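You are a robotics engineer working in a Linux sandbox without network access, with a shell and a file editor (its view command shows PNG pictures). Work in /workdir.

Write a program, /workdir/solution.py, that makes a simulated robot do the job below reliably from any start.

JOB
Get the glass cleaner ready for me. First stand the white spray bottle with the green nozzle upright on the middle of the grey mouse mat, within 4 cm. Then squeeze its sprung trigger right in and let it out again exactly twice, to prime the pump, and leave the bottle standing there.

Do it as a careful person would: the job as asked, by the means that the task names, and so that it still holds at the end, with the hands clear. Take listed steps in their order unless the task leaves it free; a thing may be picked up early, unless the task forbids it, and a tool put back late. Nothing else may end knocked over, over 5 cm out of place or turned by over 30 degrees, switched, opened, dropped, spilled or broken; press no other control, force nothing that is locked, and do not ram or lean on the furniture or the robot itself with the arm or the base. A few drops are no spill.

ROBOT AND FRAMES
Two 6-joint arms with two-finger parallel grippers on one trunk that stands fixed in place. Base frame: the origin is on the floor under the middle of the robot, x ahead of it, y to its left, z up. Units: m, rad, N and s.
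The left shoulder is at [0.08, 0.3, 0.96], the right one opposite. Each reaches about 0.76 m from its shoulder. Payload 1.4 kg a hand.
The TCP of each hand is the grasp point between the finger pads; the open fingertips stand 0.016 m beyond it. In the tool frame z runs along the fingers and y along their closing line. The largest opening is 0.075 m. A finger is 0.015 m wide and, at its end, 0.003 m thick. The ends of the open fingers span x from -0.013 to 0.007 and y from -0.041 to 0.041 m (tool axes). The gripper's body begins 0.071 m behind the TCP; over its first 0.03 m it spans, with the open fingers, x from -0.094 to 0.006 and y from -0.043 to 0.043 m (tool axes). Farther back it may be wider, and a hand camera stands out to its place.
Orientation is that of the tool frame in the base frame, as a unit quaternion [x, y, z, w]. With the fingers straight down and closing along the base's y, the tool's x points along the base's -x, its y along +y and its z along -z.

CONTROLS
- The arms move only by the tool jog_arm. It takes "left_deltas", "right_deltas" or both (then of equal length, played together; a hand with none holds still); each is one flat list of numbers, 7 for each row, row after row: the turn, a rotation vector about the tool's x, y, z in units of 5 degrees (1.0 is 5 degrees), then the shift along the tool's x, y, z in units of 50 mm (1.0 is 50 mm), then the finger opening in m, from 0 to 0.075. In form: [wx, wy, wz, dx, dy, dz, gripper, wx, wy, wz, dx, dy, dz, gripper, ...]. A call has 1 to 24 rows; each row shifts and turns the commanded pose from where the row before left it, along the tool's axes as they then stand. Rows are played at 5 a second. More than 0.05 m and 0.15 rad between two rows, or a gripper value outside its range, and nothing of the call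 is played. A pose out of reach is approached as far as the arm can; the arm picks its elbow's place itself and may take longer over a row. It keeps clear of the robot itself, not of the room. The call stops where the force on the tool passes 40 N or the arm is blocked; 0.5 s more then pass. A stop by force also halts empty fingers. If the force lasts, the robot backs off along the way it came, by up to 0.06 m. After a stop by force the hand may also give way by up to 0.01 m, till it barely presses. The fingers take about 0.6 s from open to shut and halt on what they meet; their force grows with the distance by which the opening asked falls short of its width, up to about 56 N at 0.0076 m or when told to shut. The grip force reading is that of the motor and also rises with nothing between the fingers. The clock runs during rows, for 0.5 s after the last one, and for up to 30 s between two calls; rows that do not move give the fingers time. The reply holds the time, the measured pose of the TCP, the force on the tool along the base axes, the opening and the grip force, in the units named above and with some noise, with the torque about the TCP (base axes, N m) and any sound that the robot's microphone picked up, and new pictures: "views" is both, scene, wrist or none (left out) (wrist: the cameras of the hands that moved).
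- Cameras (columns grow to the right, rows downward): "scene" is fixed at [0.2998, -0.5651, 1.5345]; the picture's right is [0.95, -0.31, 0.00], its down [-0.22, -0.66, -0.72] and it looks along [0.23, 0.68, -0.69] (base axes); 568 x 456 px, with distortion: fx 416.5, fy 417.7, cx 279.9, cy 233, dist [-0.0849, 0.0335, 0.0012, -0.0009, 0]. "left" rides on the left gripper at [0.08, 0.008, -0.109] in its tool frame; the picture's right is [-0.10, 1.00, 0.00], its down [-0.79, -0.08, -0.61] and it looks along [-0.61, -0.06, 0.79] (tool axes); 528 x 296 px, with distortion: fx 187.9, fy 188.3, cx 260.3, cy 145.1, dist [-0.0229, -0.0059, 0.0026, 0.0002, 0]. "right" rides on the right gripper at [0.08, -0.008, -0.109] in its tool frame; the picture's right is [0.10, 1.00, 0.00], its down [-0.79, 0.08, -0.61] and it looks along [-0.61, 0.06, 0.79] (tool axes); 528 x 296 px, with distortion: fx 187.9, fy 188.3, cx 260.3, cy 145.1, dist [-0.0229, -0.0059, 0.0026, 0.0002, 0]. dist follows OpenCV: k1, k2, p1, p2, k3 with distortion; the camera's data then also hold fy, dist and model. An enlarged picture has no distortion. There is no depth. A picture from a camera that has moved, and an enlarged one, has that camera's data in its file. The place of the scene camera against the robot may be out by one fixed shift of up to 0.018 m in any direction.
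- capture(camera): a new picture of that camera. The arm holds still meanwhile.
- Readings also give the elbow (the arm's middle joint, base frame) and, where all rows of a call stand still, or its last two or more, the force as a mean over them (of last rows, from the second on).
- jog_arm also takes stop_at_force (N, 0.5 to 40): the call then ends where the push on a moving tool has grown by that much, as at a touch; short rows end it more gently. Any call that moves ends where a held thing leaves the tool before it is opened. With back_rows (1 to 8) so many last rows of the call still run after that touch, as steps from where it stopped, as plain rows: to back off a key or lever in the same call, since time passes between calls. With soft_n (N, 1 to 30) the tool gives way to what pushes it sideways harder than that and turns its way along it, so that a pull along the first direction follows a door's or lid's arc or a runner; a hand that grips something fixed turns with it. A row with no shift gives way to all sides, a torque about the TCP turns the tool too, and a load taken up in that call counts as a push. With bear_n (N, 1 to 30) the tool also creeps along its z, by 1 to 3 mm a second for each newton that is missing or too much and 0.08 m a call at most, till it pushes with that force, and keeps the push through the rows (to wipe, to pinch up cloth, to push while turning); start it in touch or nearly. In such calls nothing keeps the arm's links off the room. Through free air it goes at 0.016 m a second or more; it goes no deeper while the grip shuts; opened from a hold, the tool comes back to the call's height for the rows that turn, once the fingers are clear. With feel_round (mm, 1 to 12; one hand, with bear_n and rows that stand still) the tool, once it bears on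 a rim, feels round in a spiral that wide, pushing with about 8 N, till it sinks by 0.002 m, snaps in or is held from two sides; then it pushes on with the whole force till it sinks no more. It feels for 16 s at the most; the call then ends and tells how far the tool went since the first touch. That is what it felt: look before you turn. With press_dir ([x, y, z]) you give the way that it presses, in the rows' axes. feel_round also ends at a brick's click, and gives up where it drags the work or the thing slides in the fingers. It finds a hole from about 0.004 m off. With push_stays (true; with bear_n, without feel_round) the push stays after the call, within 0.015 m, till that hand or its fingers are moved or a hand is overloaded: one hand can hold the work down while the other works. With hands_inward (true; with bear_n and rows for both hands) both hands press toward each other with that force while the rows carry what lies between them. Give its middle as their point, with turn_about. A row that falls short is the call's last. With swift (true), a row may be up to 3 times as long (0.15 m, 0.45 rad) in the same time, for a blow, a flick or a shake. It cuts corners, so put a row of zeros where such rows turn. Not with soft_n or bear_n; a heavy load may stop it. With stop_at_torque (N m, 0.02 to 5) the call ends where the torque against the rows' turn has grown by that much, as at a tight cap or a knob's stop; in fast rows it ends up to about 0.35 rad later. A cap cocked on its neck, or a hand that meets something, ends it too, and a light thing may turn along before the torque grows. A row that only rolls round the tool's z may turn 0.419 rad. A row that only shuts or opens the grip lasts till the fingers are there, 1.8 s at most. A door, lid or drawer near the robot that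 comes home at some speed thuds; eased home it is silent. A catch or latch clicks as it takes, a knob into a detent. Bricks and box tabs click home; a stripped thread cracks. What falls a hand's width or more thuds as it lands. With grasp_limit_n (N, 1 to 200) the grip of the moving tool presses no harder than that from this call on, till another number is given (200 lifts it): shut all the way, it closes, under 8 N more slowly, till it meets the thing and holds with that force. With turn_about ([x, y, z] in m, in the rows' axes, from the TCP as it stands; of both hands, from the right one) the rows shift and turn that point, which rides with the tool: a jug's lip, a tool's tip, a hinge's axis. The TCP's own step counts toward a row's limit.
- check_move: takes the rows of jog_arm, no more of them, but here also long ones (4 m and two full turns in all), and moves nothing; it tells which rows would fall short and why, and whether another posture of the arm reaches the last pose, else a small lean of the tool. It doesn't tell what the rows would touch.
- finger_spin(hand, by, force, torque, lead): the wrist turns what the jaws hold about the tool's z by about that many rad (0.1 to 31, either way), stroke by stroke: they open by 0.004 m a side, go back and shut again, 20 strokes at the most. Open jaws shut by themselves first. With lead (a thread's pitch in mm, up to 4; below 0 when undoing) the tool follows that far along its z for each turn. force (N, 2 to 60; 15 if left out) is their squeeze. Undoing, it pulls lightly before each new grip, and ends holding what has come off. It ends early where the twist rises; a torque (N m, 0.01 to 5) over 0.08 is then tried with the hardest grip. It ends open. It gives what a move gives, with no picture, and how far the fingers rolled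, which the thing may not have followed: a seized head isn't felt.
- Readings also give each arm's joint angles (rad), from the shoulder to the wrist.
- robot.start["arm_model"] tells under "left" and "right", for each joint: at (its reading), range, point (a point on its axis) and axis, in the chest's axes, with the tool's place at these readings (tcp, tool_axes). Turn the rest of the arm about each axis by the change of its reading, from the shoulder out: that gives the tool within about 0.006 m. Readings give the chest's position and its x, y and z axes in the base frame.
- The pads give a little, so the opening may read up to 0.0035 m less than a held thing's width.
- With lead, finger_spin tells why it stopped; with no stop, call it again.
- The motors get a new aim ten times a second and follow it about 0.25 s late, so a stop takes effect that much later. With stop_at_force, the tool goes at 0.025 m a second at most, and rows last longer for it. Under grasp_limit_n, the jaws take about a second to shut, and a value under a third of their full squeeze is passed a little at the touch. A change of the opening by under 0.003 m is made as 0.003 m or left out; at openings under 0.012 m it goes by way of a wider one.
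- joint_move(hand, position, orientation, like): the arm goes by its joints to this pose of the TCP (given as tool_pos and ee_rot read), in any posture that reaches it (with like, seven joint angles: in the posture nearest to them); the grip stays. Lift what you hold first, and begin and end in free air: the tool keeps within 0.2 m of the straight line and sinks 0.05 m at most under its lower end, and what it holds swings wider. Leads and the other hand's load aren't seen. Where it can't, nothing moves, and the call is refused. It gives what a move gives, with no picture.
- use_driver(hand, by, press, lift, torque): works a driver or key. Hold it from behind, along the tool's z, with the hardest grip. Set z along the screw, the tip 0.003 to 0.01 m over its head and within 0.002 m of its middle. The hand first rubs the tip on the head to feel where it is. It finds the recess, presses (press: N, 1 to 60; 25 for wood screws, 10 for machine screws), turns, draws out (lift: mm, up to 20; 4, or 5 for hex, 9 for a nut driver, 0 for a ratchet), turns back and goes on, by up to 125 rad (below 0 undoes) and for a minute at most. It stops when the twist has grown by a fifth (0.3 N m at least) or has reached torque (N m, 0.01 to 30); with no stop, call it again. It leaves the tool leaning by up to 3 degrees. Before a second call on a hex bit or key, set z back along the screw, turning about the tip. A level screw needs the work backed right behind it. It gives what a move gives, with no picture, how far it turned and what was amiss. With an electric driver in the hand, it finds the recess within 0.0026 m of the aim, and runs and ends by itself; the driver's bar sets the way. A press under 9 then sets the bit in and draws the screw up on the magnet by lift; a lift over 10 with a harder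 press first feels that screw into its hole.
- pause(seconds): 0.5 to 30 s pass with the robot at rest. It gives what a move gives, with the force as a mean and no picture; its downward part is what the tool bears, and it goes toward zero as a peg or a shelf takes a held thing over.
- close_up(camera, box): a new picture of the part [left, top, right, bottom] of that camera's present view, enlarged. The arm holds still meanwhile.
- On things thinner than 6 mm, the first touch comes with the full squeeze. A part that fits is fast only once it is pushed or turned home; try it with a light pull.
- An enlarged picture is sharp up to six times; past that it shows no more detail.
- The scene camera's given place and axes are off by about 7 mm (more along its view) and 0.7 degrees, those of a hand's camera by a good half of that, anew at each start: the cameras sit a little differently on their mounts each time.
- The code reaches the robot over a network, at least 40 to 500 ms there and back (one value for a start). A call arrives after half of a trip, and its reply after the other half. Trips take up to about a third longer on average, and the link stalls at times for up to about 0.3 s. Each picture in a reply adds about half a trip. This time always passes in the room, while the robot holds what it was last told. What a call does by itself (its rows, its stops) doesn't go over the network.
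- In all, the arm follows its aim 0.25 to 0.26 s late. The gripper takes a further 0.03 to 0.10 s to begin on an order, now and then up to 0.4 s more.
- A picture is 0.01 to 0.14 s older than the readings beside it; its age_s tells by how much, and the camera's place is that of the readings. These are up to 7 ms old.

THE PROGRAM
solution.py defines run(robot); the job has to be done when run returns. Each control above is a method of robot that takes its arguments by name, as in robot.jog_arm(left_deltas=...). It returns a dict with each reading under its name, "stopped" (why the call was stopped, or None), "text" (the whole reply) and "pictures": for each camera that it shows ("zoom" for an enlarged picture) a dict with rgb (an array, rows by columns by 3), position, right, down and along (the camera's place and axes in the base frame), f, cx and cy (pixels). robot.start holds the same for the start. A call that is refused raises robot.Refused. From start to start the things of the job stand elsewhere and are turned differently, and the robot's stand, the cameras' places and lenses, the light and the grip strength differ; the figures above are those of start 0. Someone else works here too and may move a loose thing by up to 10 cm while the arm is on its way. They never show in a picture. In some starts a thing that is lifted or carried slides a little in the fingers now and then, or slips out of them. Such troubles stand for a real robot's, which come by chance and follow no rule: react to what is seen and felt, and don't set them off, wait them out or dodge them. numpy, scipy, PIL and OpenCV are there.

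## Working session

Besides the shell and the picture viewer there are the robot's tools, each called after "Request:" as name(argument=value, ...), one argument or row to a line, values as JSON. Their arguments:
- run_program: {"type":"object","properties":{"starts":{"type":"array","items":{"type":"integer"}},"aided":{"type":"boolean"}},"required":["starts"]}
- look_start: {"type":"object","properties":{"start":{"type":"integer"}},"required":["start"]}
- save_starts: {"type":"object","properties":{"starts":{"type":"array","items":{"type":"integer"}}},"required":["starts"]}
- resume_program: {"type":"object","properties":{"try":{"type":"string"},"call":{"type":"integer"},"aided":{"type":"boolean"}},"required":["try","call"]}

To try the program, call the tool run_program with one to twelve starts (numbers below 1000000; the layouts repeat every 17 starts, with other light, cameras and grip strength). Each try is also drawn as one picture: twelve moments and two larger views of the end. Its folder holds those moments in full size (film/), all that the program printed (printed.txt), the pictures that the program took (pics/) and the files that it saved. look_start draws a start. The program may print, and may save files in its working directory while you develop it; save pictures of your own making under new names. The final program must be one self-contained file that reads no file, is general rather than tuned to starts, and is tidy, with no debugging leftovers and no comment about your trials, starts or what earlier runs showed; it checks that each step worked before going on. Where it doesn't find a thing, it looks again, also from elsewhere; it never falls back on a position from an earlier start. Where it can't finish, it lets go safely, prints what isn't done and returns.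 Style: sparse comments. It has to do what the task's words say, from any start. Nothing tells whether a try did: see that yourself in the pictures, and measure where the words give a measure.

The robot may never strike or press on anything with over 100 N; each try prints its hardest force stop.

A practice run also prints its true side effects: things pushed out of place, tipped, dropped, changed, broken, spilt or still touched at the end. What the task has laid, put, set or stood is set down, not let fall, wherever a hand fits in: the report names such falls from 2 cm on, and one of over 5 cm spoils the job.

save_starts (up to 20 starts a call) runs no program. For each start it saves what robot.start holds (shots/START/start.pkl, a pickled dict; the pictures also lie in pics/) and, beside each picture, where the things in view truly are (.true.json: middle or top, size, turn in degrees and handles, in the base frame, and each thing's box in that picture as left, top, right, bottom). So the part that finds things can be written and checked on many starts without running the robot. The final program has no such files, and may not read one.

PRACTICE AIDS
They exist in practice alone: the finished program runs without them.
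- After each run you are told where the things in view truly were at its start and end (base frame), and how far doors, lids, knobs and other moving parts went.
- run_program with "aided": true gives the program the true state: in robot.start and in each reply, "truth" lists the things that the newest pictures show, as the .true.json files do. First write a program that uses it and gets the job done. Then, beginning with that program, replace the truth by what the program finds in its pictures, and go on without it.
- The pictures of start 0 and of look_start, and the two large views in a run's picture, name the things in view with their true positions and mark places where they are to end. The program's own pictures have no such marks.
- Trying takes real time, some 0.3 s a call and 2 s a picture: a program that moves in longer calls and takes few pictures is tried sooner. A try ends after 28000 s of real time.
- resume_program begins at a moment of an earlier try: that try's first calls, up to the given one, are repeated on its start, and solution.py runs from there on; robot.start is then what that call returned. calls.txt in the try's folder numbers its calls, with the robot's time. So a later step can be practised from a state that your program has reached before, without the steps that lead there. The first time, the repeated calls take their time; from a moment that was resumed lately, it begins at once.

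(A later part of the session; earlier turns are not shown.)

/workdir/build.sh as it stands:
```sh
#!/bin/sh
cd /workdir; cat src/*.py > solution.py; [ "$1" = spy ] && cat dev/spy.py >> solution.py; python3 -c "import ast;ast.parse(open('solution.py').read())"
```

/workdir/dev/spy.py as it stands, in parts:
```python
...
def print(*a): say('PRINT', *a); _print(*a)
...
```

Request:
run_program(
  starts=[5112,5113,5114,5115,5116,5117,5118,5119,5120,5121,5122,5123],
)

```text
start 5112: the program ran to its end; ended at 276 s after 102 calls; force stops 0; side effects: none; picture: runs/050_start5112/film.png
truly, at the start (base frame, m): spray bottle middle [0.694, -0.085, 0.935], turned 153.0 degrees; mouse mat middle [0.519, 0.141, 0.802], turned 97.0 degrees; spray bottle trigger middle [0.727, -0.102, 1.025], turned to -0.0 degrees (shut 0.0, open 20.0); dial middle [0.78, 0.34, 0.848], turned to 0.0 degrees (shut 0.0, open 355.0); timer middle [0.78, 0.34, 0.817], turned -100.0 degrees; mobile phone middle [0.75, 0.108, 0.805], turned -115.0 degrees; yellow order book cover middle [0.651, 0.101, 0.63], turned to -0.0 degrees (shut 0.0, open 185.0); yellow order book middle [0.647, 0.1, 0.625], turned -6.0 degrees
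truly, at the end (base frame, m): spray bottle middle [0.514, 0.126, 0.938], turned 121.0 degrees; mouse mat middle [0.519, 0.141, 0.802], turned 97.0 degrees; spray bottle trigger middle [0.533, 0.095, 1.029], turned to -0.0 degrees (shut 0.0, open 20.0); keyboard middle [0.65, 0.665, 0.813], turned -88.0 degrees
truly, parts that move: spray bottle trigger turns from 0 (shut) to 20 (open) degrees: -0 at the start, -0 to 20 on the way, -0 at the end; dial turns from 0 (shut) to 355 (open) degrees: 0 at the start, 0 to 0 on the way, 0 at the end; yellow order book cover turns from 0 (shut) to 185 (open) degrees: -0 at the start, -0 to -0 on the way, -0 at the end; red hardback notebook cover turns from 0 (shut) to 185 (open) degrees: -0 at the start, -0 to -0 on the way, -0 at the end; lilac notebook cover turns from 0 (shut) to 180 (open) degrees: 0 at the start, 0 to 0 on the way, 0 at the end; white notebook cover turns from 0 (shut) to 180 (open) degrees: 0 at the start, 0 to 0 on the way, 0 at the end; red diary cover turns from 0 (shut) to 185 (open) degrees: -0 at the start, -0 to -0 on the way, -0 at the end; pink exercise book cover turns from 0 (shut) to 185 (open) degrees: -0 at the start, -0 to -0 on the way, -0 at the end
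Setback: the bottle is not where it was seen
Done: the bottle stands on the middle of the mat and its pump is primed.

start 5113: the program ran to its end; ended at 175 s after 69 calls; force stops 0; side effects: none; picture: runs/050_start5113/film.png
truly, at the start (base frame, m): spray bottle middle [0.685, -0.082, 0.935], turned -170.0 degrees; mouse mat middle [0.491, 0.216, 0.802], turned 44.0 degrees; spray bottle trigger middle [0.722, -0.075, 1.025], turned to -0.0 degrees (shut 0.0, open 20.0); dial middle [0.78, 0.34, 0.848], turned to 0.0 degrees (shut 0.0, open 355.0); timer middle [0.78, 0.34, 0.817], turned -100.0 degrees; mobile phone middle [0.75, 0.108, 0.805], turned -115.0 degrees; yellow order book cover middle [0.651, 0.101, 0.63], turned to -0.0 degrees (shut 0.0, open 185.0); yellow order book middle [0.647, 0.1, 0.625], turned -6.0 degrees
truly, at the end (base frame, m): spray bottle middle [0.491, 0.209, 0.938], turned 130.0 degrees; mouse mat middle [0.491, 0.216, 0.802], turned 44.0 degrees; spray bottle trigger middle [0.514, 0.181, 1.029], turned to -0.0 degrees (shut 0.0, open 20.0); keyboard middle [0.65, 0.665, 0.813], turned -88.0 degrees
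truly, parts that move: spray bottle trigger turns from 0 (shut) to 20 (open) degrees: -0 at the start, -0 to 20 on the way, -0 at the end; dial turns from 0 (shut) to 355 (open) degrees: 0 at the start, 0 to 0 on the way, 0 at the end; yellow order book cover turns from 0 (shut) to 185 (open) degrees: -0 at the start, -0 to -0 on the way, -0 at the end; red hardback notebook cover turns from 0 (shut) to 185 (open) degrees: -0 at the start, -0 to -0 on the way, -0 at the end; lilac notebook cover turns from 0 (shut) to 180 (open) degrees: 0 at the start, 0 to 0 on the way, 0 at the end; white notebook cover turns from 0 (shut) to 180 (open) degrees: 0 at the start, 0 to 0 on the way, 0 at the end; red diary cover turns from 0 (shut) to 185 (open) degrees: -0 at the start, -0 to -0 on the way, -0 at the end; pink exercise book cover turns from 0 (shut) to 185 (open) degrees: -0 at the start, -0 to -0 on the way, -0 at the end
Done: the bottle stands on the middle of the mat and its pump is primed.

start 5114: the program ran to its end; ended at 259 s after 103 calls; force stops 0; side effects: none; picture: runs/050_start5114/film.png
truly, at the start (base frame, m): spray bottle middle [0.752, -0.033, 0.935], turned -131.0 degrees; mouse mat middle [0.519, 0.232, 0.802], turned 79.0 degrees; spray bottle trigger middle [0.776, -0.005, 1.025], turned to -0.0 degrees (shut 0.0, open 20.0); mobile phone middle [0.75, 0.158, 0.805], turned -115.0 degrees; yellow order book cover middle [0.651, 0.151, 0.63], turned to -0.0 degrees (shut 0.0, open 185.0); yellow order book middle [0.647, 0.15, 0.625], turned -6.0 degrees; dial middle [0.78, 0.39, 0.848], turned to 0.0 degrees (shut 0.0, open 355.0); timer middle [0.78, 0.39, 0.817], turned -100.0 degrees
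truly, at the end (base frame, m): spray bottle middle [0.506, 0.23, 0.938], turned -47.0 degrees; mouse mat middle [0.519, 0.232, 0.802], turned 79.0 degrees; spray bottle trigger middle [0.481, 0.257, 1.029], turned to -0.0 degrees (shut 0.0, open 20.0)
truly, parts that move: spray bottle trigger turns from 0 (shut) to 20 (open) degrees: -0 at the start, -0 to 20 on the way, -0 at the end; yellow order book cover turns from 0 (shut) to 185 (open) degrees: -0 at the start, -0 to -0 on the way, -0 at the end; dial turns from 0 (shut) to 355 (open) degrees: 0 at the start, 0 to 0 on the way, 0 at the end; computer power button slides from 0 (shut) to 2 (open) mm: -0 at the start, -0 to -0 on the way, -0 at the end; tablet cover turns from 0 (shut) to 180 (open) degrees: -0 at the start, -0 to -0 on the way, -0 at the end; maroon notebook cover turns from 0 (shut) to 180 (open) degrees: 0 at the start, 0 to 0 on the way, 0 at the end; red hardback notebook cover turns from 0 (shut) to 185 (open) degrees: -0 at the start, -0 to -0 on the way, -0 at the end; lilac notebook cover turns from 0 (shut) to 180 (open) degrees: 0 at the start, 0 to 0 on the way, 0 at the end
Setback: the bottle is out of this hand's reach
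Done: the bottle stands on the middle of the mat and its pump is primed.

start 5115: the program ran to its end; ended at 138 s after 55 calls; force stops 0; side effects: none; picture: runs/050_start5115/film.png
truly, at the start (base frame, m): spray bottle middle [0.742, -0.036, 0.935], turned -105.0 degrees; mouse mat middle [0.547, 0.118, 0.802], turned -98.0 degrees; spray bottle trigger middle [0.751, 0.0, 1.025], turned to -0.0 degrees (shut 0.0, open 20.0); yellow order book cover middle [0.701, 0.151, 0.63], turned to -0.0 degrees (shut 0.0, open 185.0); yellow order book middle [0.697, 0.15, 0.625], turned -6.0 degrees; mobile phone middle [0.8, 0.158, 0.805], turned -115.0 degrees; dial middle [0.83, 0.39, 0.848], turned to 0.0 degrees (shut 0.0, open 355.0); timer middle [0.83, 0.39, 0.817], turned -100.0 degrees
truly, at the end (base frame, m): spray bottle middle [0.535, 0.123, 0.938], turned -94.0 degrees; mouse mat middle [0.547, 0.118, 0.802], turned -98.0 degrees; spray bottle trigger middle [0.538, 0.159, 1.029], turned to -0.0 degrees (shut 0.0, open 20.0)
truly, parts that move: spray bottle trigger turns from 0 (shut) to 20 (open) degrees: -0 at the start, -0 to 20 on the way, -0 at the end; yellow order book cover turns from 0 (shut) to 185 (open) degrees: -0 at the start, -0 to -0 on the way, -0 at the end; dial turns from 0 (shut) to 355 (open) degrees: 0 at the start, 0 to 0 on the way, 0 at the end; red hardback notebook cover turns from 0 (shut) to 185 (open) degrees: -0 at the start, -0 to -0 on the way, -0 at the end; lilac notebook cover turns from 0 (shut) to 180 (open) degrees: 0 at the start, 0 to 0 on the way, 0 at the end; maroon notebook cover turns from 0 (shut) to 180 (open) degrees: 0 at the start, 0 to 0 on the way, 0 at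 the end; white notebook cover turns from 0 (shut) to 180 (open) degrees: 0 at the start, 0 to 0 on the way, 0 at the end; red diary cover turns from 0 (shut) to 185 (open) degrees: -0 at the start, -0 to -0 on the way, -0 at the end
Done: the bottle stands on the middle of the mat and its pump is primed.

start 5116: the program ran to its end; ended at 122 s after 48 calls; force stops 0; side effects: none; picture: runs/050_start5116/film.png
truly, at the start (base frame, m): spray bottle middle [0.691, -0.103, 0.935], turned 164.0 degrees; mouse mat middle [0.498, 0.167, 0.802], turned -120.0 degrees; spray bottle trigger middle [0.727, -0.113, 1.025], turned to -0.0 degrees (shut 0.0, open 20.0); dial middle [0.78, 0.34, 0.848], turned to 0.0 degrees (shut 0.0, open 355.0); timer middle [0.78, 0.34, 0.817], turned -100.0 degrees; mobile phone middle [0.75, 0.108, 0.805], turned -115.0 degrees; yellow order book cover middle [0.651, 0.101, 0.63], turned to -0.0 degrees (shut 0.0, open 185.0); yellow order book middle [0.647, 0.1, 0.625], turned -6.0 degrees
truly, at the end (base frame, m): spray bottle middle [0.503, 0.151, 0.938], turned 141.0 degrees; mouse mat middle [0.498, 0.167, 0.802], turned -120.0 degrees; spray bottle trigger middle [0.531, 0.128, 1.029], turned to -0.0 degrees (shut 0.0, open 20.0); keyboard middle [0.65, 0.665, 0.813], turned -88.0 degrees
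truly, parts that move: spray bottle trigger turns from 0 (shut) to 20 (open) degrees: -0 at the start, -0 to 20 on the way, -0 at the end; dial turns from 0 (shut) to 355 (open) degrees: 0 at the start, 0 to 0 on the way, 0 at the end; yellow order book cover turns from 0 (shut) to 185 (open) degrees: -0 at the start, -0 to -0 on the way, -0 at the end; red hardback notebook cover turns from 0 (shut) to 185 (open) degrees: -0 at the start, -0 to -0 on the way, -0 at the end; maroon notebook cover turns from 0 (shut) to 180 (open) degrees: 0 at the start, 0 to 0 on the way, 0 at the end; lilac notebook cover turns from 0 (shut) to 180 (open) degrees: 0 at the start, 0 to 0 on the way, 0 at the end; white notebook cover turns from 0 (shut) to 180 (open) degrees: 0 at the start, 0 to 0 on the way, 0 at the end; tablet cover turns from 0 (shut) to 180 (open) degrees: -0 at the start, -0 to -0 on the way, -0 at the end
Done: the bottle stands on the middle of the mat and its pump is primed.

start 5117: the program ran to its end; ended at 127 s after 53 calls; force stops 0; side effects: none; picture: runs/050_start5117/film.png
truly, at the start (base frame, m): spray bottle middle [0.736, 0.059, 0.935], turned 117.0 degrees; mouse mat middle [0.511, 0.288, 0.802], turned -109.0 degrees; spray bottle trigger middle [0.753, 0.026, 1.025], turned to -0.0 degrees (shut 0.0, open 20.0); yellow order book cover middle [0.651, 0.251, 0.63], turned to -0.0 degrees (shut 0.0, open 185.0); mobile phone middle [0.75, 0.258, 0.805], turned -115.0 degrees; yellow order book middle [0.647, 0.25, 0.625], turned -6.0 degrees; dial middle [0.78, 0.49, 0.848], turned to 0.0 degrees (shut 0.0, open 355.0); timer middle [0.78, 0.49, 0.817], turned -100.0 degrees
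truly, at the end (base frame, m): spray bottle middle [0.498, 0.277, 0.938], turned 119.0 degrees; mouse mat middle [0.511, 0.288, 0.802], turned -109.0 degrees; spray bottle trigger middle [0.516, 0.245, 1.029], turned to -0.0 degrees (shut 0.0, open 20.0)
truly, parts that move: spray bottle trigger turns from 0 (shut) to 20 (open) degrees: -0 at the start, -0 to 20 on the way, -0 at the end; yellow order book cover turns from 0 (shut) to 185 (open) degrees: -0 at the start, -0 to -0 on the way, -0 at the end; dial turns from 0 (shut) to 355 (open) degrees: 0 at the start, 0 to 0 on the way, 0 at the end; tablet cover turns from 0 (shut) to 180 (open) degrees: -0 at the start, -0 to -0 on the way, -0 at the end; red hardback notebook cover turns from 0 (shut) to 185 (open) degrees: -0 at the start, -0 to -0 on the way, -0 at the end; lilac notebook cover turns from 0 (shut) to 180 (open) degrees: 0 at the start, 0 to 0 on the way, 0 at the end; white notebook cover turns from 0 (shut) to 180 (open) degrees: 0 at the start, 0 to 0 on the way, 0 at the end; maroon notebook cover turns from 0 (shut) to 180 (open) degrees: 0 at the start, 0 to 0 on the way, 0 at the end
Done: the bottle stands on the middle of the mat and its pump is primed.

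start 5118: the program ran to its end; ended at 113 s after 49 calls; force stops 0; side effects: none; picture: runs/050_start5118/film.png
truly, at the start (base frame, m): spray bottle middle [0.654, -0.092, 0.935], turned 174.0 degrees; mouse mat middle [0.502, 0.199, 0.802], turned 88.0 degrees; spray bottle trigger middle [0.691, -0.096, 1.025], turned to -0.0 degrees (shut 0.0, open 20.0); dial middle [0.78, 0.34, 0.848], turned to 0.0 degrees (shut 0.0, open 355.0); timer middle [0.78, 0.34, 0.817], turned -100.0 degrees; mobile phone middle [0.75, 0.108, 0.805], turned -115.0 degrees; yellow order book cover middle [0.651, 0.101, 0.63], turned to -0.0 degrees (shut 0.0, open 185.0); yellow order book middle [0.647, 0.1, 0.625], turned -6.0 degrees
truly, at the end (base frame, m): spray bottle middle [0.506, 0.187, 0.938], turned 140.0 degrees; mouse mat middle [0.502, 0.199, 0.802], turned 88.0 degrees; spray bottle trigger middle [0.534, 0.164, 1.029], turned to -0.0 degrees (shut 0.0, open 20.0)
truly, parts that move: spray bottle trigger turns from 0 (shut) to 20 (open) degrees: -0 at the start, -0 to 20 on the way, -0 at the end; dial turns from 0 (shut) to 355 (open) degrees: 0 at the start, 0 to 0 on the way, 0 at the end; yellow order book cover turns from 0 (shut) to 185 (open) degrees: -0 at the start, -0 to -0 on the way, -0 at the end; top drawer slides from 0 (shut) to 300 (open) mm: 0 at the start, 0 to 0 on the way, 0 at the end; red hardback notebook cover turns from 0 (shut) to 185 (open) degrees: -0 at the start, -0 to -0 on the way, -0 at the end; lilac notebook cover turns from 0 (shut) to 180 (open) degrees: 0 at the start, 0 to 0 on the way, 0 at the end; white notebook cover turns from 0 (shut) to 180 (open) degrees: 0 at the start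, 0 to 0 on the way, 0 at the end; tablet cover turns from 0 (shut) to 180 (open) degrees: -0 at the start, -0 to -0 on the way, -0 at the end
Done: the bottle stands on the middle of the mat and its pump is primed.

start 5119: the program ran to its end; ended at 190 s after 74 calls; force stops 0; side effects: none; picture: runs/050_start5119/film.png
truly, at the start (base frame, m): spray bottle middle [0.71, -0.129, 0.935], turned 180.0 degrees; mouse mat middle [0.521, 0.106, 0.802], turned -97.0 degrees; spray bottle trigger middle [0.746, -0.129, 1.025], turned to -0.0 degrees (shut 0.0, open 20.0); dial middle [0.78, 0.34, 0.848], turned to 0.0 degrees (shut 0.0, open 355.0); timer middle [0.78, 0.34, 0.817], turned -100.0 degrees; mobile phone middle [0.75, 0.108, 0.805], turned -115.0 degrees; yellow order book cover middle [0.651, 0.101, 0.63], turned to -0.0 degrees (shut 0.0, open 185.0); yellow order book middle [0.647, 0.1, 0.625], turned -6.0 degrees
truly, at the end (base frame, m): spray bottle middle [0.522, 0.09, 0.938], turned 121.0 degrees; mouse mat middle [0.521, 0.106, 0.802], turned -97.0 degrees; spray bottle trigger middle [0.541, 0.059, 1.029], turned to -0.0 degrees (shut 0.0, open 20.0); keyboard middle [0.65, 0.665, 0.813], turned -88.0 degrees
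truly, parts that move: spray bottle trigger turns from 0 (shut) to 20 (open) degrees: -0 at the start, -0 to 20 on the way, -0 at the end; dial turns from 0 (shut) to 355 (open) degrees: 0 at the start, 0 to 0 on the way, 0 at the end; yellow order book cover turns from 0 (shut) to 185 (open) degrees: -0 at the start, -0 to -0 on the way, -0 at the end; red hardback notebook cover turns from 0 (shut) to 185 (open) degrees: -0 at the start, -0 to -0 on the way, -0 at the end; lilac notebook cover turns from 0 (shut) to 180 (open) degrees: 0 at the start, 0 to 0 on the way, 0 at the end; white notebook cover turns from 0 (shut) to 180 (open) degrees: 0 at the start, 0 to 0 on the way, 0 at the end; red diary cover turns from 0 (shut) to 185 (open) degrees: -0 at the start, -0 to -0 on the way, -0 at the end; pink exercise book cover turns from 0 (shut) to 185 (open) degrees: -0 at the start, -0 to -0 on the way, -0 at the end
Setback: the bottle is not where it was seen
Done: the bottle stands on the middle of the mat and its pump is primed.

start 5120: the program ran to its end; ended at 185 s after 82 calls; force stops 0; side effects: none; picture: runs/050_start5120/film.png
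truly, at the start (base frame, m): spray bottle middle [0.692, -0.116, 0.935], turned -150.0 degrees; mouse mat middle [0.498, 0.096, 0.802], turned 105.0 degrees; spray bottle trigger middle [0.724, -0.097, 1.025], turned to -0.0 degrees (shut 0.0, open 20.0); dial middle [0.78, 0.34, 0.848], turned to 0.0 degrees (shut 0.0, open 355.0); timer middle [0.78, 0.34, 0.817], turned -100.0 degrees; mobile phone middle [0.75, 0.108, 0.805], turned -115.0 degrees; yellow order book cover middle [0.651, 0.101, 0.63], turned to -0.0 degrees (shut 0.0, open 185.0); yellow order book middle [0.647, 0.1, 0.625], turned -6.0 degrees
truly, at the end (base frame, m): spray bottle middle [0.495, 0.095, 0.938], turned -60.0 degrees; mouse mat middle [0.498, 0.096, 0.802], turned 105.0 degrees; spray bottle trigger middle [0.476, 0.126, 1.029], turned to -0.0 degrees (shut 0.0, open 20.0)
truly, parts that move: spray bottle trigger turns from 0 (shut) to 20 (open) degrees: -0 at the start, -0 to 20 on the way, -0 at the end; dial turns from 0 (shut) to 355 (open) degrees: 0 at the start, 0 to 0 on the way, 0 at the end; yellow order book cover turns from 0 (shut) to 185 (open) degrees: -0 at the start, -0 to -0 on the way, -0 at the end; red hardback notebook cover turns from 0 (shut) to 185 (open) degrees: -0 at the start, -0 to -0 on the way, -0 at the end; maroon notebook cover turns from 0 (shut) to 180 (open) degrees: 0 at the start, 0 to 0 on the way, 0 at the end; lilac notebook cover turns from 0 (shut) to 180 (open) degrees: 0 at the start, 0 to 0 on the way, 0 at the end; white notebook cover turns from 0 (shut) to 180 (open) degrees: 0 at the start, 0 to 0 on the way, 0 at the end; tablet cover turns from 0 (shut) to 180 (open) degrees: -0 at the start, -0 to -0 on the way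, -0 at the end
Done: the bottle stands on the middle of the mat and its pump is primed.

start 5121: the program ran to its end; ended at 127 s after 48 calls; force stops 0; side effects: none; picture: runs/050_start5121/film.png
truly, at the start (base frame, m): spray bottle middle [0.627, -0.145, 0.935], turned 104.0 degrees; mouse mat middle [0.541, 0.181, 0.802], turned 24.0 degrees; spray bottle trigger middle [0.635, -0.181, 1.025], turned to -0.0 degrees (shut 0.0, open 20.0); dial middle [0.83, 0.29, 0.848], turned to 0.0 degrees (shut 0.0, open 355.0); timer middle [0.83, 0.29, 0.817], turned -100.0 degrees; keyboard middle [0.7, 0.615, 0.813], turned -88.0 degrees
truly, at the end (base frame, m): spray bottle middle [0.547, 0.168, 0.938], turned 120.0 degrees; mouse mat middle [0.541, 0.181, 0.802], turned 24.0 degrees; spray bottle trigger middle [0.565, 0.136, 1.029], turned to -0.0 degrees (shut 0.0, open 20.0); computer mouse middle [0.48, 0.95, 0.819], turned -90.0 degrees
truly, parts that move: spray bottle trigger turns from 0 (shut) to 20 (open) degrees: -0 at the start, -0 to 20 on the way, -0 at the end; dial turns from 0 (shut) to 355 (open) degrees: 0 at the start, 0 to 0 on the way, 0 at the end; red hardback notebook cover turns from 0 (shut) to 185 (open) degrees: -0 at the start, -0 to -0 on the way, -0 at the end; maroon notebook cover turns from 0 (shut) to 180 (open) degrees: 0 at the start, 0 to 0 on the way, 0 at the end; lilac notebook cover turns from 0 (shut) to 180 (open) degrees: 0 at the start, 0 to 0 on the way, 0 at the end; yellow order book cover turns from 0 (shut) to 185 (open) degrees: -0 at the start, -0 to -0 on the way, -0 at the end; white notebook cover turns from 0 (shut) to 180 (open) degrees: 0 at the start, 0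 to 0 on the way, 0 at the end; tablet cover turns from 0 (shut) to 180 (open) degrees: -0 at the start, -0 to -0 on the way, -0 at the end
Done: the bottle stands on the middle of the mat and its pump is primed.

start 5122: the program ran to its end; ended at 134 s after 55 calls; force stops 0; side effects: none; picture: runs/050_start5122/film.png
truly, at the start (base frame, m): spray bottle middle [0.692, -0.049, 0.935], turned 144.0 degrees; mouse mat middle [0.491, 0.174, 0.802], turned -107.0 degrees; spray bottle trigger middle [0.722, -0.071, 1.025], turned to -0.0 degrees (shut 0.0, open 20.0); mobile phone middle [0.75, 0.158, 0.805], turned -115.0 degrees; yellow order book cover middle [0.651, 0.151, 0.63], turned to -0.0 degrees (shut 0.0, open 185.0); yellow order book middle [0.647, 0.15, 0.625], turned -6.0 degrees; dial middle [0.78, 0.39, 0.848], turned to 0.0 degrees (shut 0.0, open 355.0); timer middle [0.78, 0.39, 0.817], turned -100.0 degrees
truly, at the end (base frame, m): spray bottle middle [0.495, 0.157, 0.938], turned 128.0 degrees; mouse mat middle [0.491, 0.174, 0.802], turned -107.0 degrees; spray bottle trigger middle [0.517, 0.128, 1.029], turned to -0.0 degrees (shut 0.0, open 20.0); keyboard middle [0.65, 0.715, 0.813], turned -88.0 degrees
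truly, parts that move: spray bottle trigger turns from 0 (shut) to 20 (open) degrees: -0 at the start, -0 to 20 on the way, -0 at the end; yellow order book cover turns from 0 (shut) to 185 (open) degrees: -0 at the start, -0 to -0 on the way, -0 at the end; dial turns from 0 (shut) to 355 (open) degrees: 0 at the start, 0 to 0 on the way, 0 at the end; red hardback notebook cover turns from 0 (shut) to 185 (open) degrees: -0 at the start, -0 to -0 on the way, -0 at the end; lilac notebook cover turns from 0 (shut) to 180 (open) degrees: 0 at the start, 0 to 0 on the way, 0 at the end; white notebook cover turns from 0 (shut) to 180 (open) degrees: 0 at the start, 0 to 0 on the way, 0 at the end; maroon notebook cover turns from 0 (shut) to 180 (open) degrees: 0 at the start, 0 to 0 on the way, 0 at the end; tablet cover turns from 0 (shut) to 180 (open) degrees: -0 at the start, -0 to -0 on the way, -0 at the end
Done: the bottle stands on the middle of the mat and its pump is primed.

start 5123: the program ran to its end; ended at 133 s after 49 calls; force stops 0; side effects: none; picture: runs/050_start5123/film.png
truly, at the start (base frame, m): spray bottle middle [0.752, -0.185, 0.935], turned -86.0 degrees; mouse mat middle [0.444, -0.043, 0.802], turned 92.0 degrees; spray bottle trigger middle [0.75, -0.148, 1.025], turned to -0.0 degrees (shut 0.0, open 20.0); dial middle [0.73, 0.24, 0.848], turned to 0.0 degrees (shut 0.0, open 355.0); timer middle [0.73, 0.24, 0.817], turned -100.0 degrees; keyboard middle [0.6, 0.565, 0.813], turned -88.0 degrees; mobile phone middle [0.7, 0.008, 0.805], turned -115.0 degrees; top drawer middle [0.701, -0.406, 0.595], slid to 0.0 (shut 0.0, open 0.3); yellow order book cover middle [0.601, 0.001, 0.63], turned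 to -0.0 degrees (shut 0.0, open 185.0); yellow order book middle [0.597, 0.0, 0.625], turned -6.0 degrees; computer power button middle [0.815, 0.152, 0.918], slid to -0.0 (shut 0.0, open 0.002); red hardback notebook middle [0.84, -0.328, 0.864], turned 0.0 degrees; plastic folder middle [0.842, -0.303, 0.851], turned 0.0 degrees; lilac notebook middle [0.841, -0.349, 0.85], turned -1.0 degrees; maroon notebook middle [0.844, -0.311, 0.849], turned 0.0 degrees; red hardback notebook cover middle [0.843, -0.334, 0.865], turned to -0.0 degrees (shut 0.0, open 185.0)
truly, at the end (base frame, m): spray bottle middle [0.432, -0.05, 0.938], turned -71.0 degrees; mouse mat middle [0.444, -0.043, 0.802], turned 92.0 degrees; spray bottle trigger middle [0.42, -0.015, 1.029], turned to -0.0 degrees (shut 0.0, open 20.0); keyboard middle [0.6, 0.565, 0.813], turned -88.0 degrees
truly, parts that move: spray bottle trigger turns from 0 (shut) to 20 (open) degrees: -0 at the start, -0 to 20 on the way, -0 at the end; dial turns from 0 (shut) to 355 (open) degrees: 0 at the start, 0 to 0 on the way, 0 at the end; top drawer slides from 0 (shut) to 300 (open) mm: 0 at the start, 0 to 0 on the way, 0 at the end; yellow order book cover turns from 0 (shut) to 185 (open) degrees: -0 at the start, -0 to -0 on the way, -0 at the end; computer power button slides from 0 (shut) to 2 (open) mm: -0 at the start, -0 to -0 on the way, -0 at the end; red hardback notebook cover turns from 0 (shut) to 185 (open) degrees: -0 at the start, -0 to -0 on the way, -0 at the end; maroon notebook cover turns from 0 (shut) to 180 (open) degrees: 0 at the start, 0 to 0 on the way, 0 at the end; lilac notebook cover turns from 0 (shut) to 180 (open) degrees: 0 at the start, 0 to 0 on the way, 0 at the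 end
Done: the bottle stands on the middle of the mat and its pump is primed.
```

```bash
cd /workdir && sed -n 1,6p runs/050_start5112/calls.txt | cut -c1-260; echo ...; tail -14 runs/050_start5112/calls.txt | cut -c1-260; ls dev
```

```text
1 5.0 s jog_arm
2 10.3 s jog_arm
3 10.5 s capture
4 13.1 s close_up
5 18.5 s jog_arm
6 18.6 s close_up
...
89 246.6 s close_up
90 247.1 s capture
91 250.6 s jog_arm
92 252.9 s jog_arm
93 255.8 s jog_arm
94 255.9 s close_up
95 257.5 s jog_arm
96 259.8 s jog_arm
97 262.7 s jog_arm
98 262.8 s close_up
99 267.2 s jog_arm
100 272.8 s jog_arm
101 275.8 s jog_arm
102 276.0 s capture
arm0.py
brief.py
e1.py
e2.py
f20.png
f2009.png
final_v1.py
final_v2.py
final_v3.py
final_v4.py
final_v5.py
fing.py
finger.json
fitfing.py
fitmodel.py
fitmodel2.py
fits.pkl
fric.py
inj_late.py
inj_move.py
inj_view.py
kin.py
lib.py
params.json
params2.json
reach.py
rect.py
rel.sh
sheet.py
spy.py
stiff.py
stiff2.py
t0.py
t1.py
t_afar.py
t_all.py
t_alt.py
t_bias.py
t_cock.py
t_false.py
t_false2.py
t_fing.py
t_fing2.py
t_foot.py
t_foot2.py
t_held.py
t_lay.py
t_mat.py
t_near.py
t_noise.py
t_plan.py
t_rel.py
t_round.py
t_sag.py
t_scene.py
t_seq.py
t_seq2.py
t_teal.py
t_top.py
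t_track.py
t_wrist.py
tracks.py
x1.py
x2.py
x3.py
x4.py
xbase.py
```

View /workdir/runs/050_start5112/film.png

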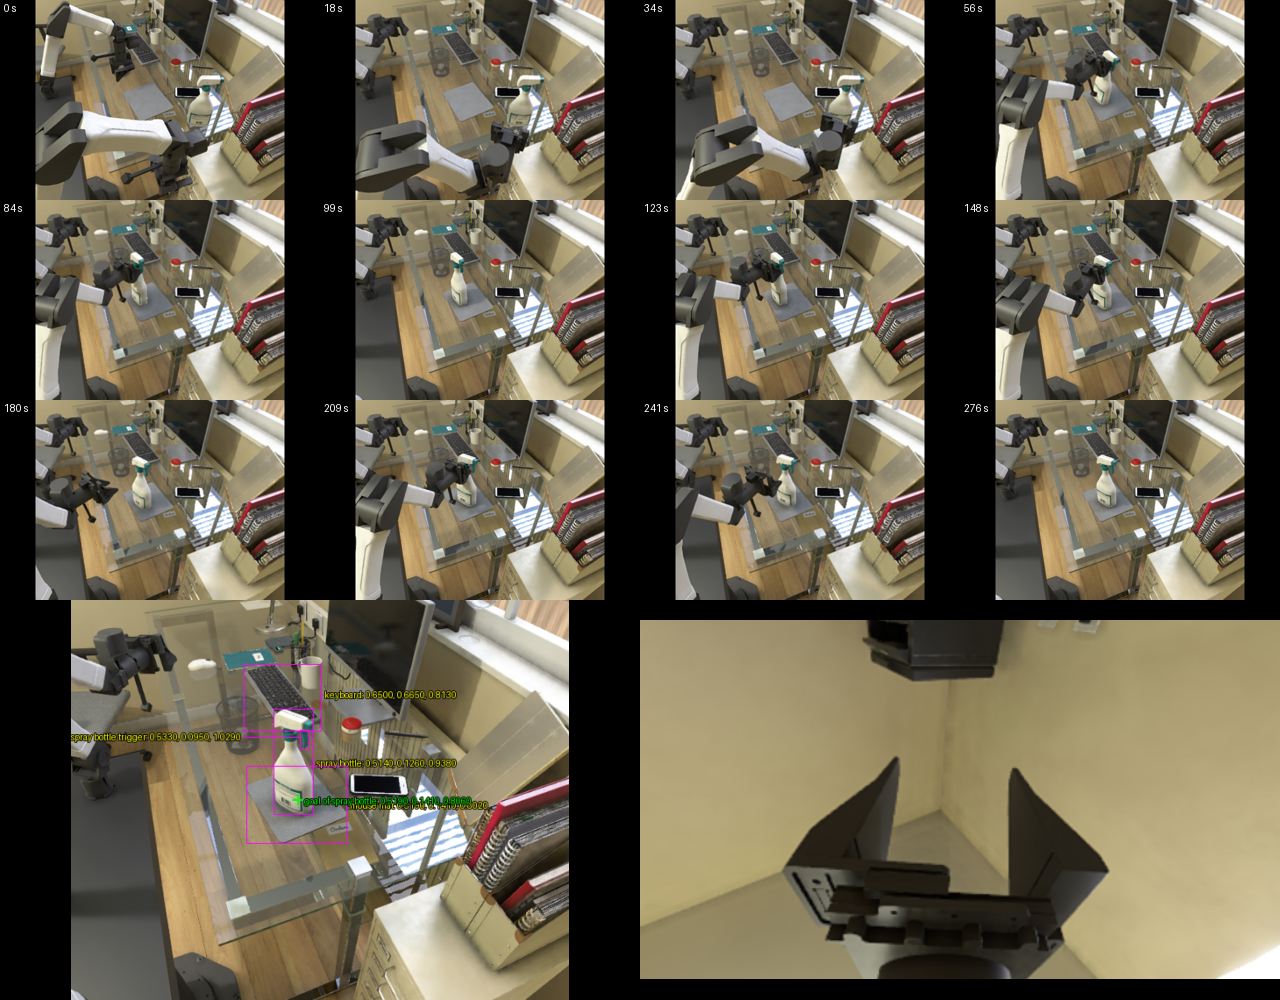

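```bash
cd /workdir && ./build.sh spy; cat > dev/sq.py <<'E'
import sys,glob,re
for d in sorted(glob.glob(f'/workdir/runs/{sys.argv[1]}_*')):
    k=''.join({'jog_arm':'j','capture':'c','close_up':'z'}.get(l.split()[-1],'?') for l in open(d+'/calls.txt'))
    print(d.split('/')[-1],k[-26:])
E
python3 dev/sq.py 050
```

```text
050_start5112 jjjcjjzjzjzjzcjjjzjjjzjjjc
050_start5113 jjjcjjzjzjzjzcjjjzjjjzjjjc
050_start5114 jjjcjjzjzjzjzcjjjzjjjzjjjc
050_start5115 jjjczjjzjzjzjzcjjjzjjjzjjc
050_start5116 jjjcjjzjzjzjzcjjjzjjjzjjjc
050_start5117 jczjjzjzjzjzcjjjzjjjzjjjjc
050_start5118 jjjcjjzjzjzjzcjjjzjjjzjjjc
050_start5119 jcjjzjzjzjzjzcjjjzjjjzjjjc
050_start5120 zjzjzjzcjjjzjzjzjzjjjzjjjc
050_start5121 jjjcjjzjzjzjzcjjjzjjjzjjjc
050_start5122 jjjcjjzjzjzjzcjjjzjjjzjjjc
050_start5123 jjjcjjzjzjzjzcjjjzjjjzjjjc
```

Request:
run_program(
  starts=[5112,5114,5119],
  aided=true,
)

```text
start 5112: the program ran to its end; ended at 128 s after 52 calls; force stops 0; side effects: none; picture: runs/051_start5112/film.png
truly, at the start (base frame, m): spray bottle middle [0.694, -0.085, 0.935], turned 153.0 degrees; mouse mat middle [0.519, 0.141, 0.802], turned 97.0 degrees; spray bottle trigger middle [0.727, -0.102, 1.025], turned to -0.0 degrees (shut 0.0, open 20.0); dial middle [0.78, 0.34, 0.848], turned to 0.0 degrees (shut 0.0, open 355.0); timer middle [0.78, 0.34, 0.817], turned -100.0 degrees; mobile phone middle [0.75, 0.108, 0.805], turned -115.0 degrees; yellow order book cover middle [0.651, 0.101, 0.63], turned to -0.0 degrees (shut 0.0, open 185.0); yellow order book middle [0.647, 0.1, 0.625], turned -6.0 degrees
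truly, at the end (base frame, m): spray bottle middle [0.527, 0.139, 0.938], turned 128.0 degrees; mouse mat middle [0.519, 0.141, 0.802], turned 97.0 degrees; spray bottle trigger middle [0.549, 0.11, 1.029], turned to -0.0 degrees (shut 0.0, open 20.0); keyboard middle [0.65, 0.665, 0.813], turned -88.0 degrees
truly, parts that move: spray bottle trigger turns from 0 (shut) to 20 (open) degrees: -0 at the start, -0 to 20 on the way, -0 at the end; dial turns from 0 (shut) to 355 (open) degrees: 0 at the start, 0 to 0 on the way, 0 at the end; yellow order book cover turns from 0 (shut) to 185 (open) degrees: -0 at the start, -0 to -0 on the way, -0 at the end; red hardback notebook cover turns from 0 (shut) to 185 (open) degrees: -0 at the start, -0 to -0 on the way, -0 at the end; lilac notebook cover turns from 0 (shut) to 180 (open) degrees: 0 at the start, 0 to 0 on the way, 0 at the end; white notebook cover turns from 0 (shut) to 180 (open) degrees: 0 at the start, 0 to 0 on the way, 0 at the end; red diary cover turns from 0 (shut) to 185 (open) degrees: -0 at the start, -0 to -0 on the way, -0 at the end; pink exercise book cover turns from 0 (shut) to 185 (open) degrees: -0 at the start, -0 to -0 on the way, -0 at the end
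Setback: the bottle is not where it was seen
Done: the bottle stands on the middle of the mat and its pump is primed.

start 5114: the program ran to its end; ended at 365 s after 135 calls; force stops 0; side effects: none; picture: runs/051_start5114/film.png
truly, at the start (base frame, m): spray bottle middle [0.752, -0.033, 0.935], turned -131.0 degrees; mouse mat middle [0.519, 0.232, 0.802], turned 79.0 degrees; spray bottle trigger middle [0.776, -0.005, 1.025], turned to -0.0 degrees (shut 0.0, open 20.0); mobile phone middle [0.75, 0.158, 0.805], turned -115.0 degrees; yellow order book cover middle [0.651, 0.151, 0.63], turned to -0.0 degrees (shut 0.0, open 185.0); yellow order book middle [0.647, 0.15, 0.625], turned -6.0 degrees; dial middle [0.78, 0.39, 0.848], turned to 0.0 degrees (shut 0.0, open 355.0); timer middle [0.78, 0.39, 0.817], turned -100.0 degrees
truly, at the end (base frame, m): spray bottle middle [0.506, 0.225, 0.938], turned -42.0 degrees; mouse mat middle [0.519, 0.232, 0.802], turned 79.0 degrees; spray bottle trigger middle [0.479, 0.249, 1.029], turned to -0.0 degrees (shut 0.0, open 20.0)
truly, parts that move: spray bottle trigger turns from 0 (shut) to 20 (open) degrees: -0 at the start, -0 to 20 on the way, -0 at the end; yellow order book cover turns from 0 (shut) to 185 (open) degrees: -0 at the start, -0 to -0 on the way, -0 at the end; dial turns from 0 (shut) to 355 (open) degrees: 0 at the start, 0 to 0 on the way, 0 at the end; computer power button slides from 0 (shut) to 2 (open) mm: -0 at the start, -0 to -0 on the way, -0 at the end; tablet cover turns from 0 (shut) to 180 (open) degrees: -0 at the start, -0 to -0 on the way, -0 at the end; maroon notebook cover turns from 0 (shut) to 180 (open) degrees: 0 at the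 start, 0 to 0 on the way, 0 at the end; red hardback notebook cover turns from 0 (shut) to 185 (open) degrees: -0 at the start, -0 to -0 on the way, -0 at the end; lilac notebook cover turns from 0 (shut) to 180 (open) degrees: 0 at the start, 0 to 0 on the way, 0 at the end
Setback: the bottle is out of this hand's reach
Done: the bottle stands on the middle of the mat and its pump is primed.

start 5119: the program ran to its end; ended at 324 s after 119 calls; force stops 0; side effects: none; picture: runs/051_start5119/film.png
truly, at the start (base frame, m): spray bottle middle [0.71, -0.129, 0.935], turned 180.0 degrees; mouse mat middle [0.521, 0.106, 0.802], turned -97.0 degrees; spray bottle trigger middle [0.746, -0.129, 1.025], turned to -0.0 degrees (shut 0.0, open 20.0); dial middle [0.78, 0.34, 0.848], turned to 0.0 degrees (shut 0.0, open 355.0); timer middle [0.78, 0.34, 0.817], turned -100.0 degrees; mobile phone middle [0.75, 0.108, 0.805], turned -115.0 degrees; yellow order book cover middle [0.651, 0.101, 0.63], turned to -0.0 degrees (shut 0.0, open 185.0); yellow order book middle [0.647, 0.1, 0.625], turned -6.0 degrees
truly, at the end (base frame, m): spray bottle middle [0.509, 0.097, 0.938], turned 120.0 degrees; mouse mat middle [0.521, 0.106, 0.802], turned -97.0 degrees; spray bottle trigger middle [0.527, 0.065, 1.029], turned to -0.0 degrees (shut 0.0, open 20.0); keyboard middle [0.65, 0.665, 0.813], turned -88.0 degrees
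truly, parts that move: spray bottle trigger turns from 0 (shut) to 20 (open) degrees: -0 at the start, -0 to 20 on the way, -0 at the end; dial turns from 0 (shut) to 355 (open) degrees: 0 at the start, 0 to 0 on the way, 0 at the end; yellow order book cover turns from 0 (shut) to 185 (open) degrees: -0 at the start, -0 to -0 on the way, -0 at the end; red hardback notebook cover turns from 0 (shut) to 185 (open) degrees: -0 at the start, -0 to -0 on the way, -0 at the end; lilac notebook cover turns from 0 (shut) to 180 (open) degrees: 0 at the start, 0 to 0 on the way, 0 at the end; white notebook cover turns from 0 (shut) to 180 (open) degrees: 0 at the start, 0 to 0 on the way, 0 at the end; red diary cover turns from 0 (shut) to 185 (open) degrees: -0 at the start, -0 to -0 on the way, -0 at the end; pink exercise book cover turns from 0 (shut) to 185 (open) degrees: -0 at the start, -0 to -0 on the way, -0 at the end
Setback: the bottle is not where it was seen
Done: the bottle stands on the middle of the mat and its pump is primed.
```

```bash
cd /workdir && ./build.sh; for s in 5112 5114 5119; do echo == $s; grep -E "^plan|PRINT|  way|true|afar|slid|cocked" runs/051_start$s/spy.txt | cut -c1-100 | sed 's/ trig -0.0 mat.*//' | uniq -f1 | head -$([ $s = 5112 ] && echo 14 || echo 75); done
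```

```text
== 5112
#3   true [694. -85. 935.] yaw -27.0 tilt 0
  afar 0.85 [673.5 -91.9 803. ] -27
plan right grip 75 turn -20 from [673.5 -91.9 803. ] -27
#4   true [694. -85. 935.] yaw -27.0 tilt 0
PRINT Setback: the bottle is not where it was seen
#8   true [694. -85. 935.] yaw -27.0 tilt 0
  afar 0.86 [673.4 -91.9 803. ] -27
plan right grip 75 turn -20 from [715.7 -71.6 803. ] -27
#10   true [694. -85. 935.] yaw -27.0 tilt 0
  afar 0.51 [687.1 606.4 803. ] -108
  way [-168.1  231.     0. ]
plan right grip 75 turn -20 from [704.5 -76.  796.6] -28
#19   true [695. -85. 935.] yaw -27.0 tilt 0
  slid 0.75 hand [  1.2  -0.8 185.5] yaw 75.6 pitch -4.0 roll -0.3
== 5114
#3   true [752. -33. 935.] yaw 49.0 tilt 0
  afar 0.87 [738.6 -20.  803. ] 49
plan left grip -85 turn 10 from [738.6 -20.  803. ] 49
#4   true [752. -33. 935.] yaw 49.0 tilt 0
PRINT Setback: the bottle is out of this hand's reach
#10   true [752. -33. 935.] yaw 49.0 tilt 0
  afar 0.87 [738.6 -20.  803. ] 49
plan right grip -40 turn 30 from [771.  -41.5 803. ] 49
#11   true [752. -33. 935.] yaw 49.0 tilt 0
  afar 0.80 [738.7 -20.2 803. ] 48
  way [-221.5  259.2   -0. ]
plan right grip -39 turn 30 from [749.1 -36.8 816.5] 48
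#23   true [752. -32. 936.] yaw 46.0 tilt 1
  slid 0.67 hand [  2.6  -0.4 183.4] yaw -36.3 pitch -5.0 roll 1.8
#25   true [761. -41. 935.] yaw 84.0 tilt 1
  slid 0.61 hand [  5.3  -1.2 178.6] yaw -36.7 pitch -4.9 roll 1.5
#27   true [762. -43. 935.] yaw 84.0 tilt 0
  slid 0.60 hand [  5.9  -1.2 177.8] yaw -37.3 pitch -5.0 roll 1.5
#32   true [761. -43. 935.] yaw 84.0 tilt 0
  afar 0.84 [747.9 -26.6 803. ] 85
plan right grip -70 turn 30 from [780.3 -48.  803. ] 85
#35   true [761. -43. 935.] yaw 84.0 tilt 0
#43   true [761. -43. 935.] yaw 85.0 tilt 0
  afar 0.82 [747.9 -26.7 803. ] 85
  way [-234.6  266.4   -0. ]
plan right grip -70 turn 20 from [760.1 -47.2 817.2] 86
#46   true [762. -43. 935.] yaw 85.0 tilt 0
  slid 0.66 hand [  1.5   0.1 184.1] yaw -70.2 pitch -3.3 roll 0.0
  hop cocked -0.09
#49   true [531. 205. 942.] yaw 130.0 tilt 11
  slid 0.62 hand [  6.    0.6 207.7] yaw -97.0 pitch -16.0 roll 8.0
#51   true [525. 181. 939.] yaw 130.0 tilt 1
  slid 0.65 hand [  6.1   0.4 207.5] yaw -96.8 pitch -17.2 roll 6.9
#52   true [525. 180. 939.] yaw 130.0 tilt 1
  afar 0.79 [521.3 189.  803. ] 129
  way [-9.1 51.1  0. ]
#58   true [523. 179. 938.] yaw 130.0 tilt 0
  afar 0.83 [521.2 189.  803. ] 129
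plan right grip -90 turn 0 from [516.9 178.1 803. ] 129
#61   true [523. 179. 938.] yaw 130.0 tilt 0
  afar 0.84 [521.3 188.8 803. ] 129
  way [-9.  51.3  0. ]
plan right grip -90 turn 0 from [522.2 177.9 821.3] 131
#70   true [524. 179. 938.] yaw 130.0 tilt 0
  slid 0.72 hand [  2.8  -0.2 185.2] yaw -88.8 pitch -3.2 roll 0.4
  hop cocked 0.05
#73   true [516. 216. 940.] yaw 146.0 tilt 10
  slid 0.59 hand [  0.3   0.5 205.7] yaw -106.7 pitch -13.5 roll 5.1
#75   true [510. 199. 939.] yaw 146.0 tilt 2
  slid 0.59 hand [ -0.1   0.4 205.6] yaw -107.7 pitch -15.6 roll 4.4
#76   true [510. 198. 939.] yaw 146.0 tilt 2
  afar 0.77 [504.8 205.  803. ] 146
  way [ 7.5 35.1  0. ]
#82   true [506. 195. 938.] yaw 145.0 tilt 0
  afar 0.84 [503.9 205.1 803. ] 144
plan right grip -90 turn -10 from [504.3 193.7 803. ] 144
#85   true [506. 195. 938.] yaw 145.0 tilt 0
  afar 0.81 [504.  205.1 803. ] 144
  way [ 8.3 35.   0. ]
plan right grip -90 turn -10 from [501.1 195.4 820.9] 146
#94   true [506. 195. 938.] yaw 145.0 tilt 0
  slid 0.65 hand [  2.1  -0.3 183.5] yaw -88.7 pitch -3.3 roll -0.4
  hop cocked 0.06
#97   true [510. 230. 939.] yaw 135.0 tilt 2
  slid 0.72 hand [  2.   -0.5 182.8] yaw -89.5 pitch -4.4 roll -0.2
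#99   true [509. 229. 939.] yaw 135.0 tilt 1
  slid 0.72 hand [  2.   -0.5 182.6] yaw -89.7 pitch -5.2 roll -0.2
#100   true [509. 228. 939.] yaw 135.0 tilt 1
  afar 0.81 [506.2 234.8 803. ] 134
  way [6.1 5.4 0. ]
#105   true [508. 226. 938.] yaw 135.0 tilt 0
  afar 0.84 [506.  234.8 803. ] 134
#108   true [508. 226. 938.] yaw 135.0 tilt 0
  afar 0.83 [506.1 234.8 803. ] 134
  way [6.3 5.4 0. ]
== 5119
#3   true [ 710. -129.  935.] yaw 0.0 tilt 0
  afar 0.76 [ 674.7 -130.7  803. ] 1
plan right grip 40 turn -30 from [ 674.7 -130.7  803. ] 1
#4   true [ 710. -129.  935.] yaw 0.0 tilt 0
PRINT Setback: the bottle is not where it was seen
#8   true [ 710. -129.  935.] yaw 0.0 tilt 0
  afar 0.76 [ 675.  -130.5  803. ] 1
plan right grip 45 turn -40 from [ 733.6 -119.2  803. ] 1
#10   true [ 710. -129.  935.] yaw 0.0 tilt 0
  afar 0.57 [635.5 573.6 803. ] -117
  way [-170.7  227.2    0. ]
plan right grip 44 turn -40 from [ 724.7 -126.8  791.7] 0
#19   true [ 709. -129.  935.] yaw 1.0 tilt 1
  slid 0.78 hand [  3.4  -0.2 179.3] yaw 42.2 pitch -4.9 roll -1.6
#21   true [ 709. -119.  935.] yaw -37.0 tilt 1
  slid 0.68 hand [  5.7   0.5 179.3] yaw 41.8 pitch -3.0 roll -1.3
#23   true [ 712. -117.  936.] yaw -37.0 tilt 2
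  slid 0.66 hand [  5.6   0.5 179.4] yaw 41.6 pitch -2.9 roll -1.3
#28   true [ 707. -116.  935.] yaw -37.0 tilt 0
  afar 0.83 [ 679.8 -116.9  803. ] -35
plan right grip 75 turn -20 from [ 738.4 -105.6  803. ] -35
#30   true [ 707. -116.  935.] yaw -37.0 tilt 0
  afar 0.59 [639.4 586.2 803. ] -117
  way [-175.5  213.8   -0. ]
plan right grip 76 turn -20 from [ 723.  -111.9  791.3] -37
#39   true [ 707. -116.  935.] yaw -37.0 tilt 0
  slid 0.74 hand [  1.1  -0.3 184.8] yaw 75.0 pitch -4.3 roll 0.1
  hop cocked 0.07
#42   true [518.  95. 940.] yaw -64.0 tilt 6
  slid 0.65 hand [ -5.5  -0.5 191.6] yaw 81.9 pitch -11.9 roll -0.8
#44   true [505.  91. 939.] yaw -64.0 tilt 1
  slid 0.66 hand [ -5.5  -0.6 191.6] yaw 81.9 pitch -12.0 roll -0.8
#45   true [505.  91. 939.] yaw -64.0 tilt 1
  afar 0.78 [485.5  85.6 803. ] -63
  way [17.8 17.5 -0. ]
#50   true [503.  90. 938.] yaw -67.0 tilt 0
  afar 0.90 [483.3  88.8 803. ] -66
plan right grip 90 turn 0 from [520.1  94.8 803. ] -66
#53   true [503.  90. 938.] yaw -67.0 tilt 0
  afar 0.71 [483.7  87.6 803. ] -66
  way [17.8 15.3 -0. ]
plan right grip 89 turn 0 from [521.1  91.4 795.4] -65
#62   true [503.  90. 938.] yaw -67.0 tilt 0
  slid 0.68 hand [  2.5   0.  185.8] yaw 90.7 pitch -3.9 roll 0.7
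  hop cocked 0.14
#65   true [504. 112. 941.] yaw -81.0 tilt 13
  slid 0.60 hand [ -2.1  -1.9 206.1] yaw 105.8 pitch -14.3 roll -8.3
#67   true [478. 123. 939.] yaw -80.0 tilt 2
  slid 0.67 hand [ -1.9  -2.  206.2] yaw 106.5 pitch -13.5 roll -8.5
#68   true [478. 123. 939.] yaw -80.0 tilt 2
  afar 0.68 [467.9 116.  803. ] -81
  way [ 34.1 -13.2  -0. ]
#74   true [474. 122. 938.] yaw -80.0 tilt 0
  afar 0.89 [456.4 118.4 803. ] -80
plan right grip 100 turn 20 from [493.2 124.3 803. ] -80
#77   true [474. 122. 938.] yaw -80.0 tilt 0
  afar 0.72 [455.8 119.4 803. ] -80
  way [ 47.4 -16.5  -0. ]
plan right grip 99 turn 20 from [493.2 122.8 796.6] -78
#86   true [475. 122. 938.] yaw -80.0 tilt 0
  slid 0.70 hand [  2.2   0.4 185.4] yaw 99.4 pitch -3.1 roll 1.3
  hop cocked 0.02
#89   true [518. 104. 939.] yaw -59.0 tilt 4
  slid 0.73 hand [  1.    0.4 185.2] yaw 98.6 pitch -4.9 roll 1.6
#91   true [515. 100. 939.] yaw -59.0 tilt 2
  slid 0.73 hand [  0.2   0.4 185.8] yaw 99.2 pitch -5.9 roll 1.5
#92   true [515. 100. 939.] yaw -59.0 tilt 2
  afar 0.66 [495.9 108.3 803. ] -55
  way [9.7 7.5 0. ]
#97   true [511.  99. 938.] yaw -58.0 tilt 0
  afar 0.90 [496.7 106.6 803. ] -56
#100   true [511.  99. 938.] yaw -58.0 tilt 0
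  afar 0.59 [639.8 585.7 803. ] -121
  way [ 7.3 -3.9 -0. ]
#111   true [510.  99. 938.] yaw -59.0 tilt 0
```

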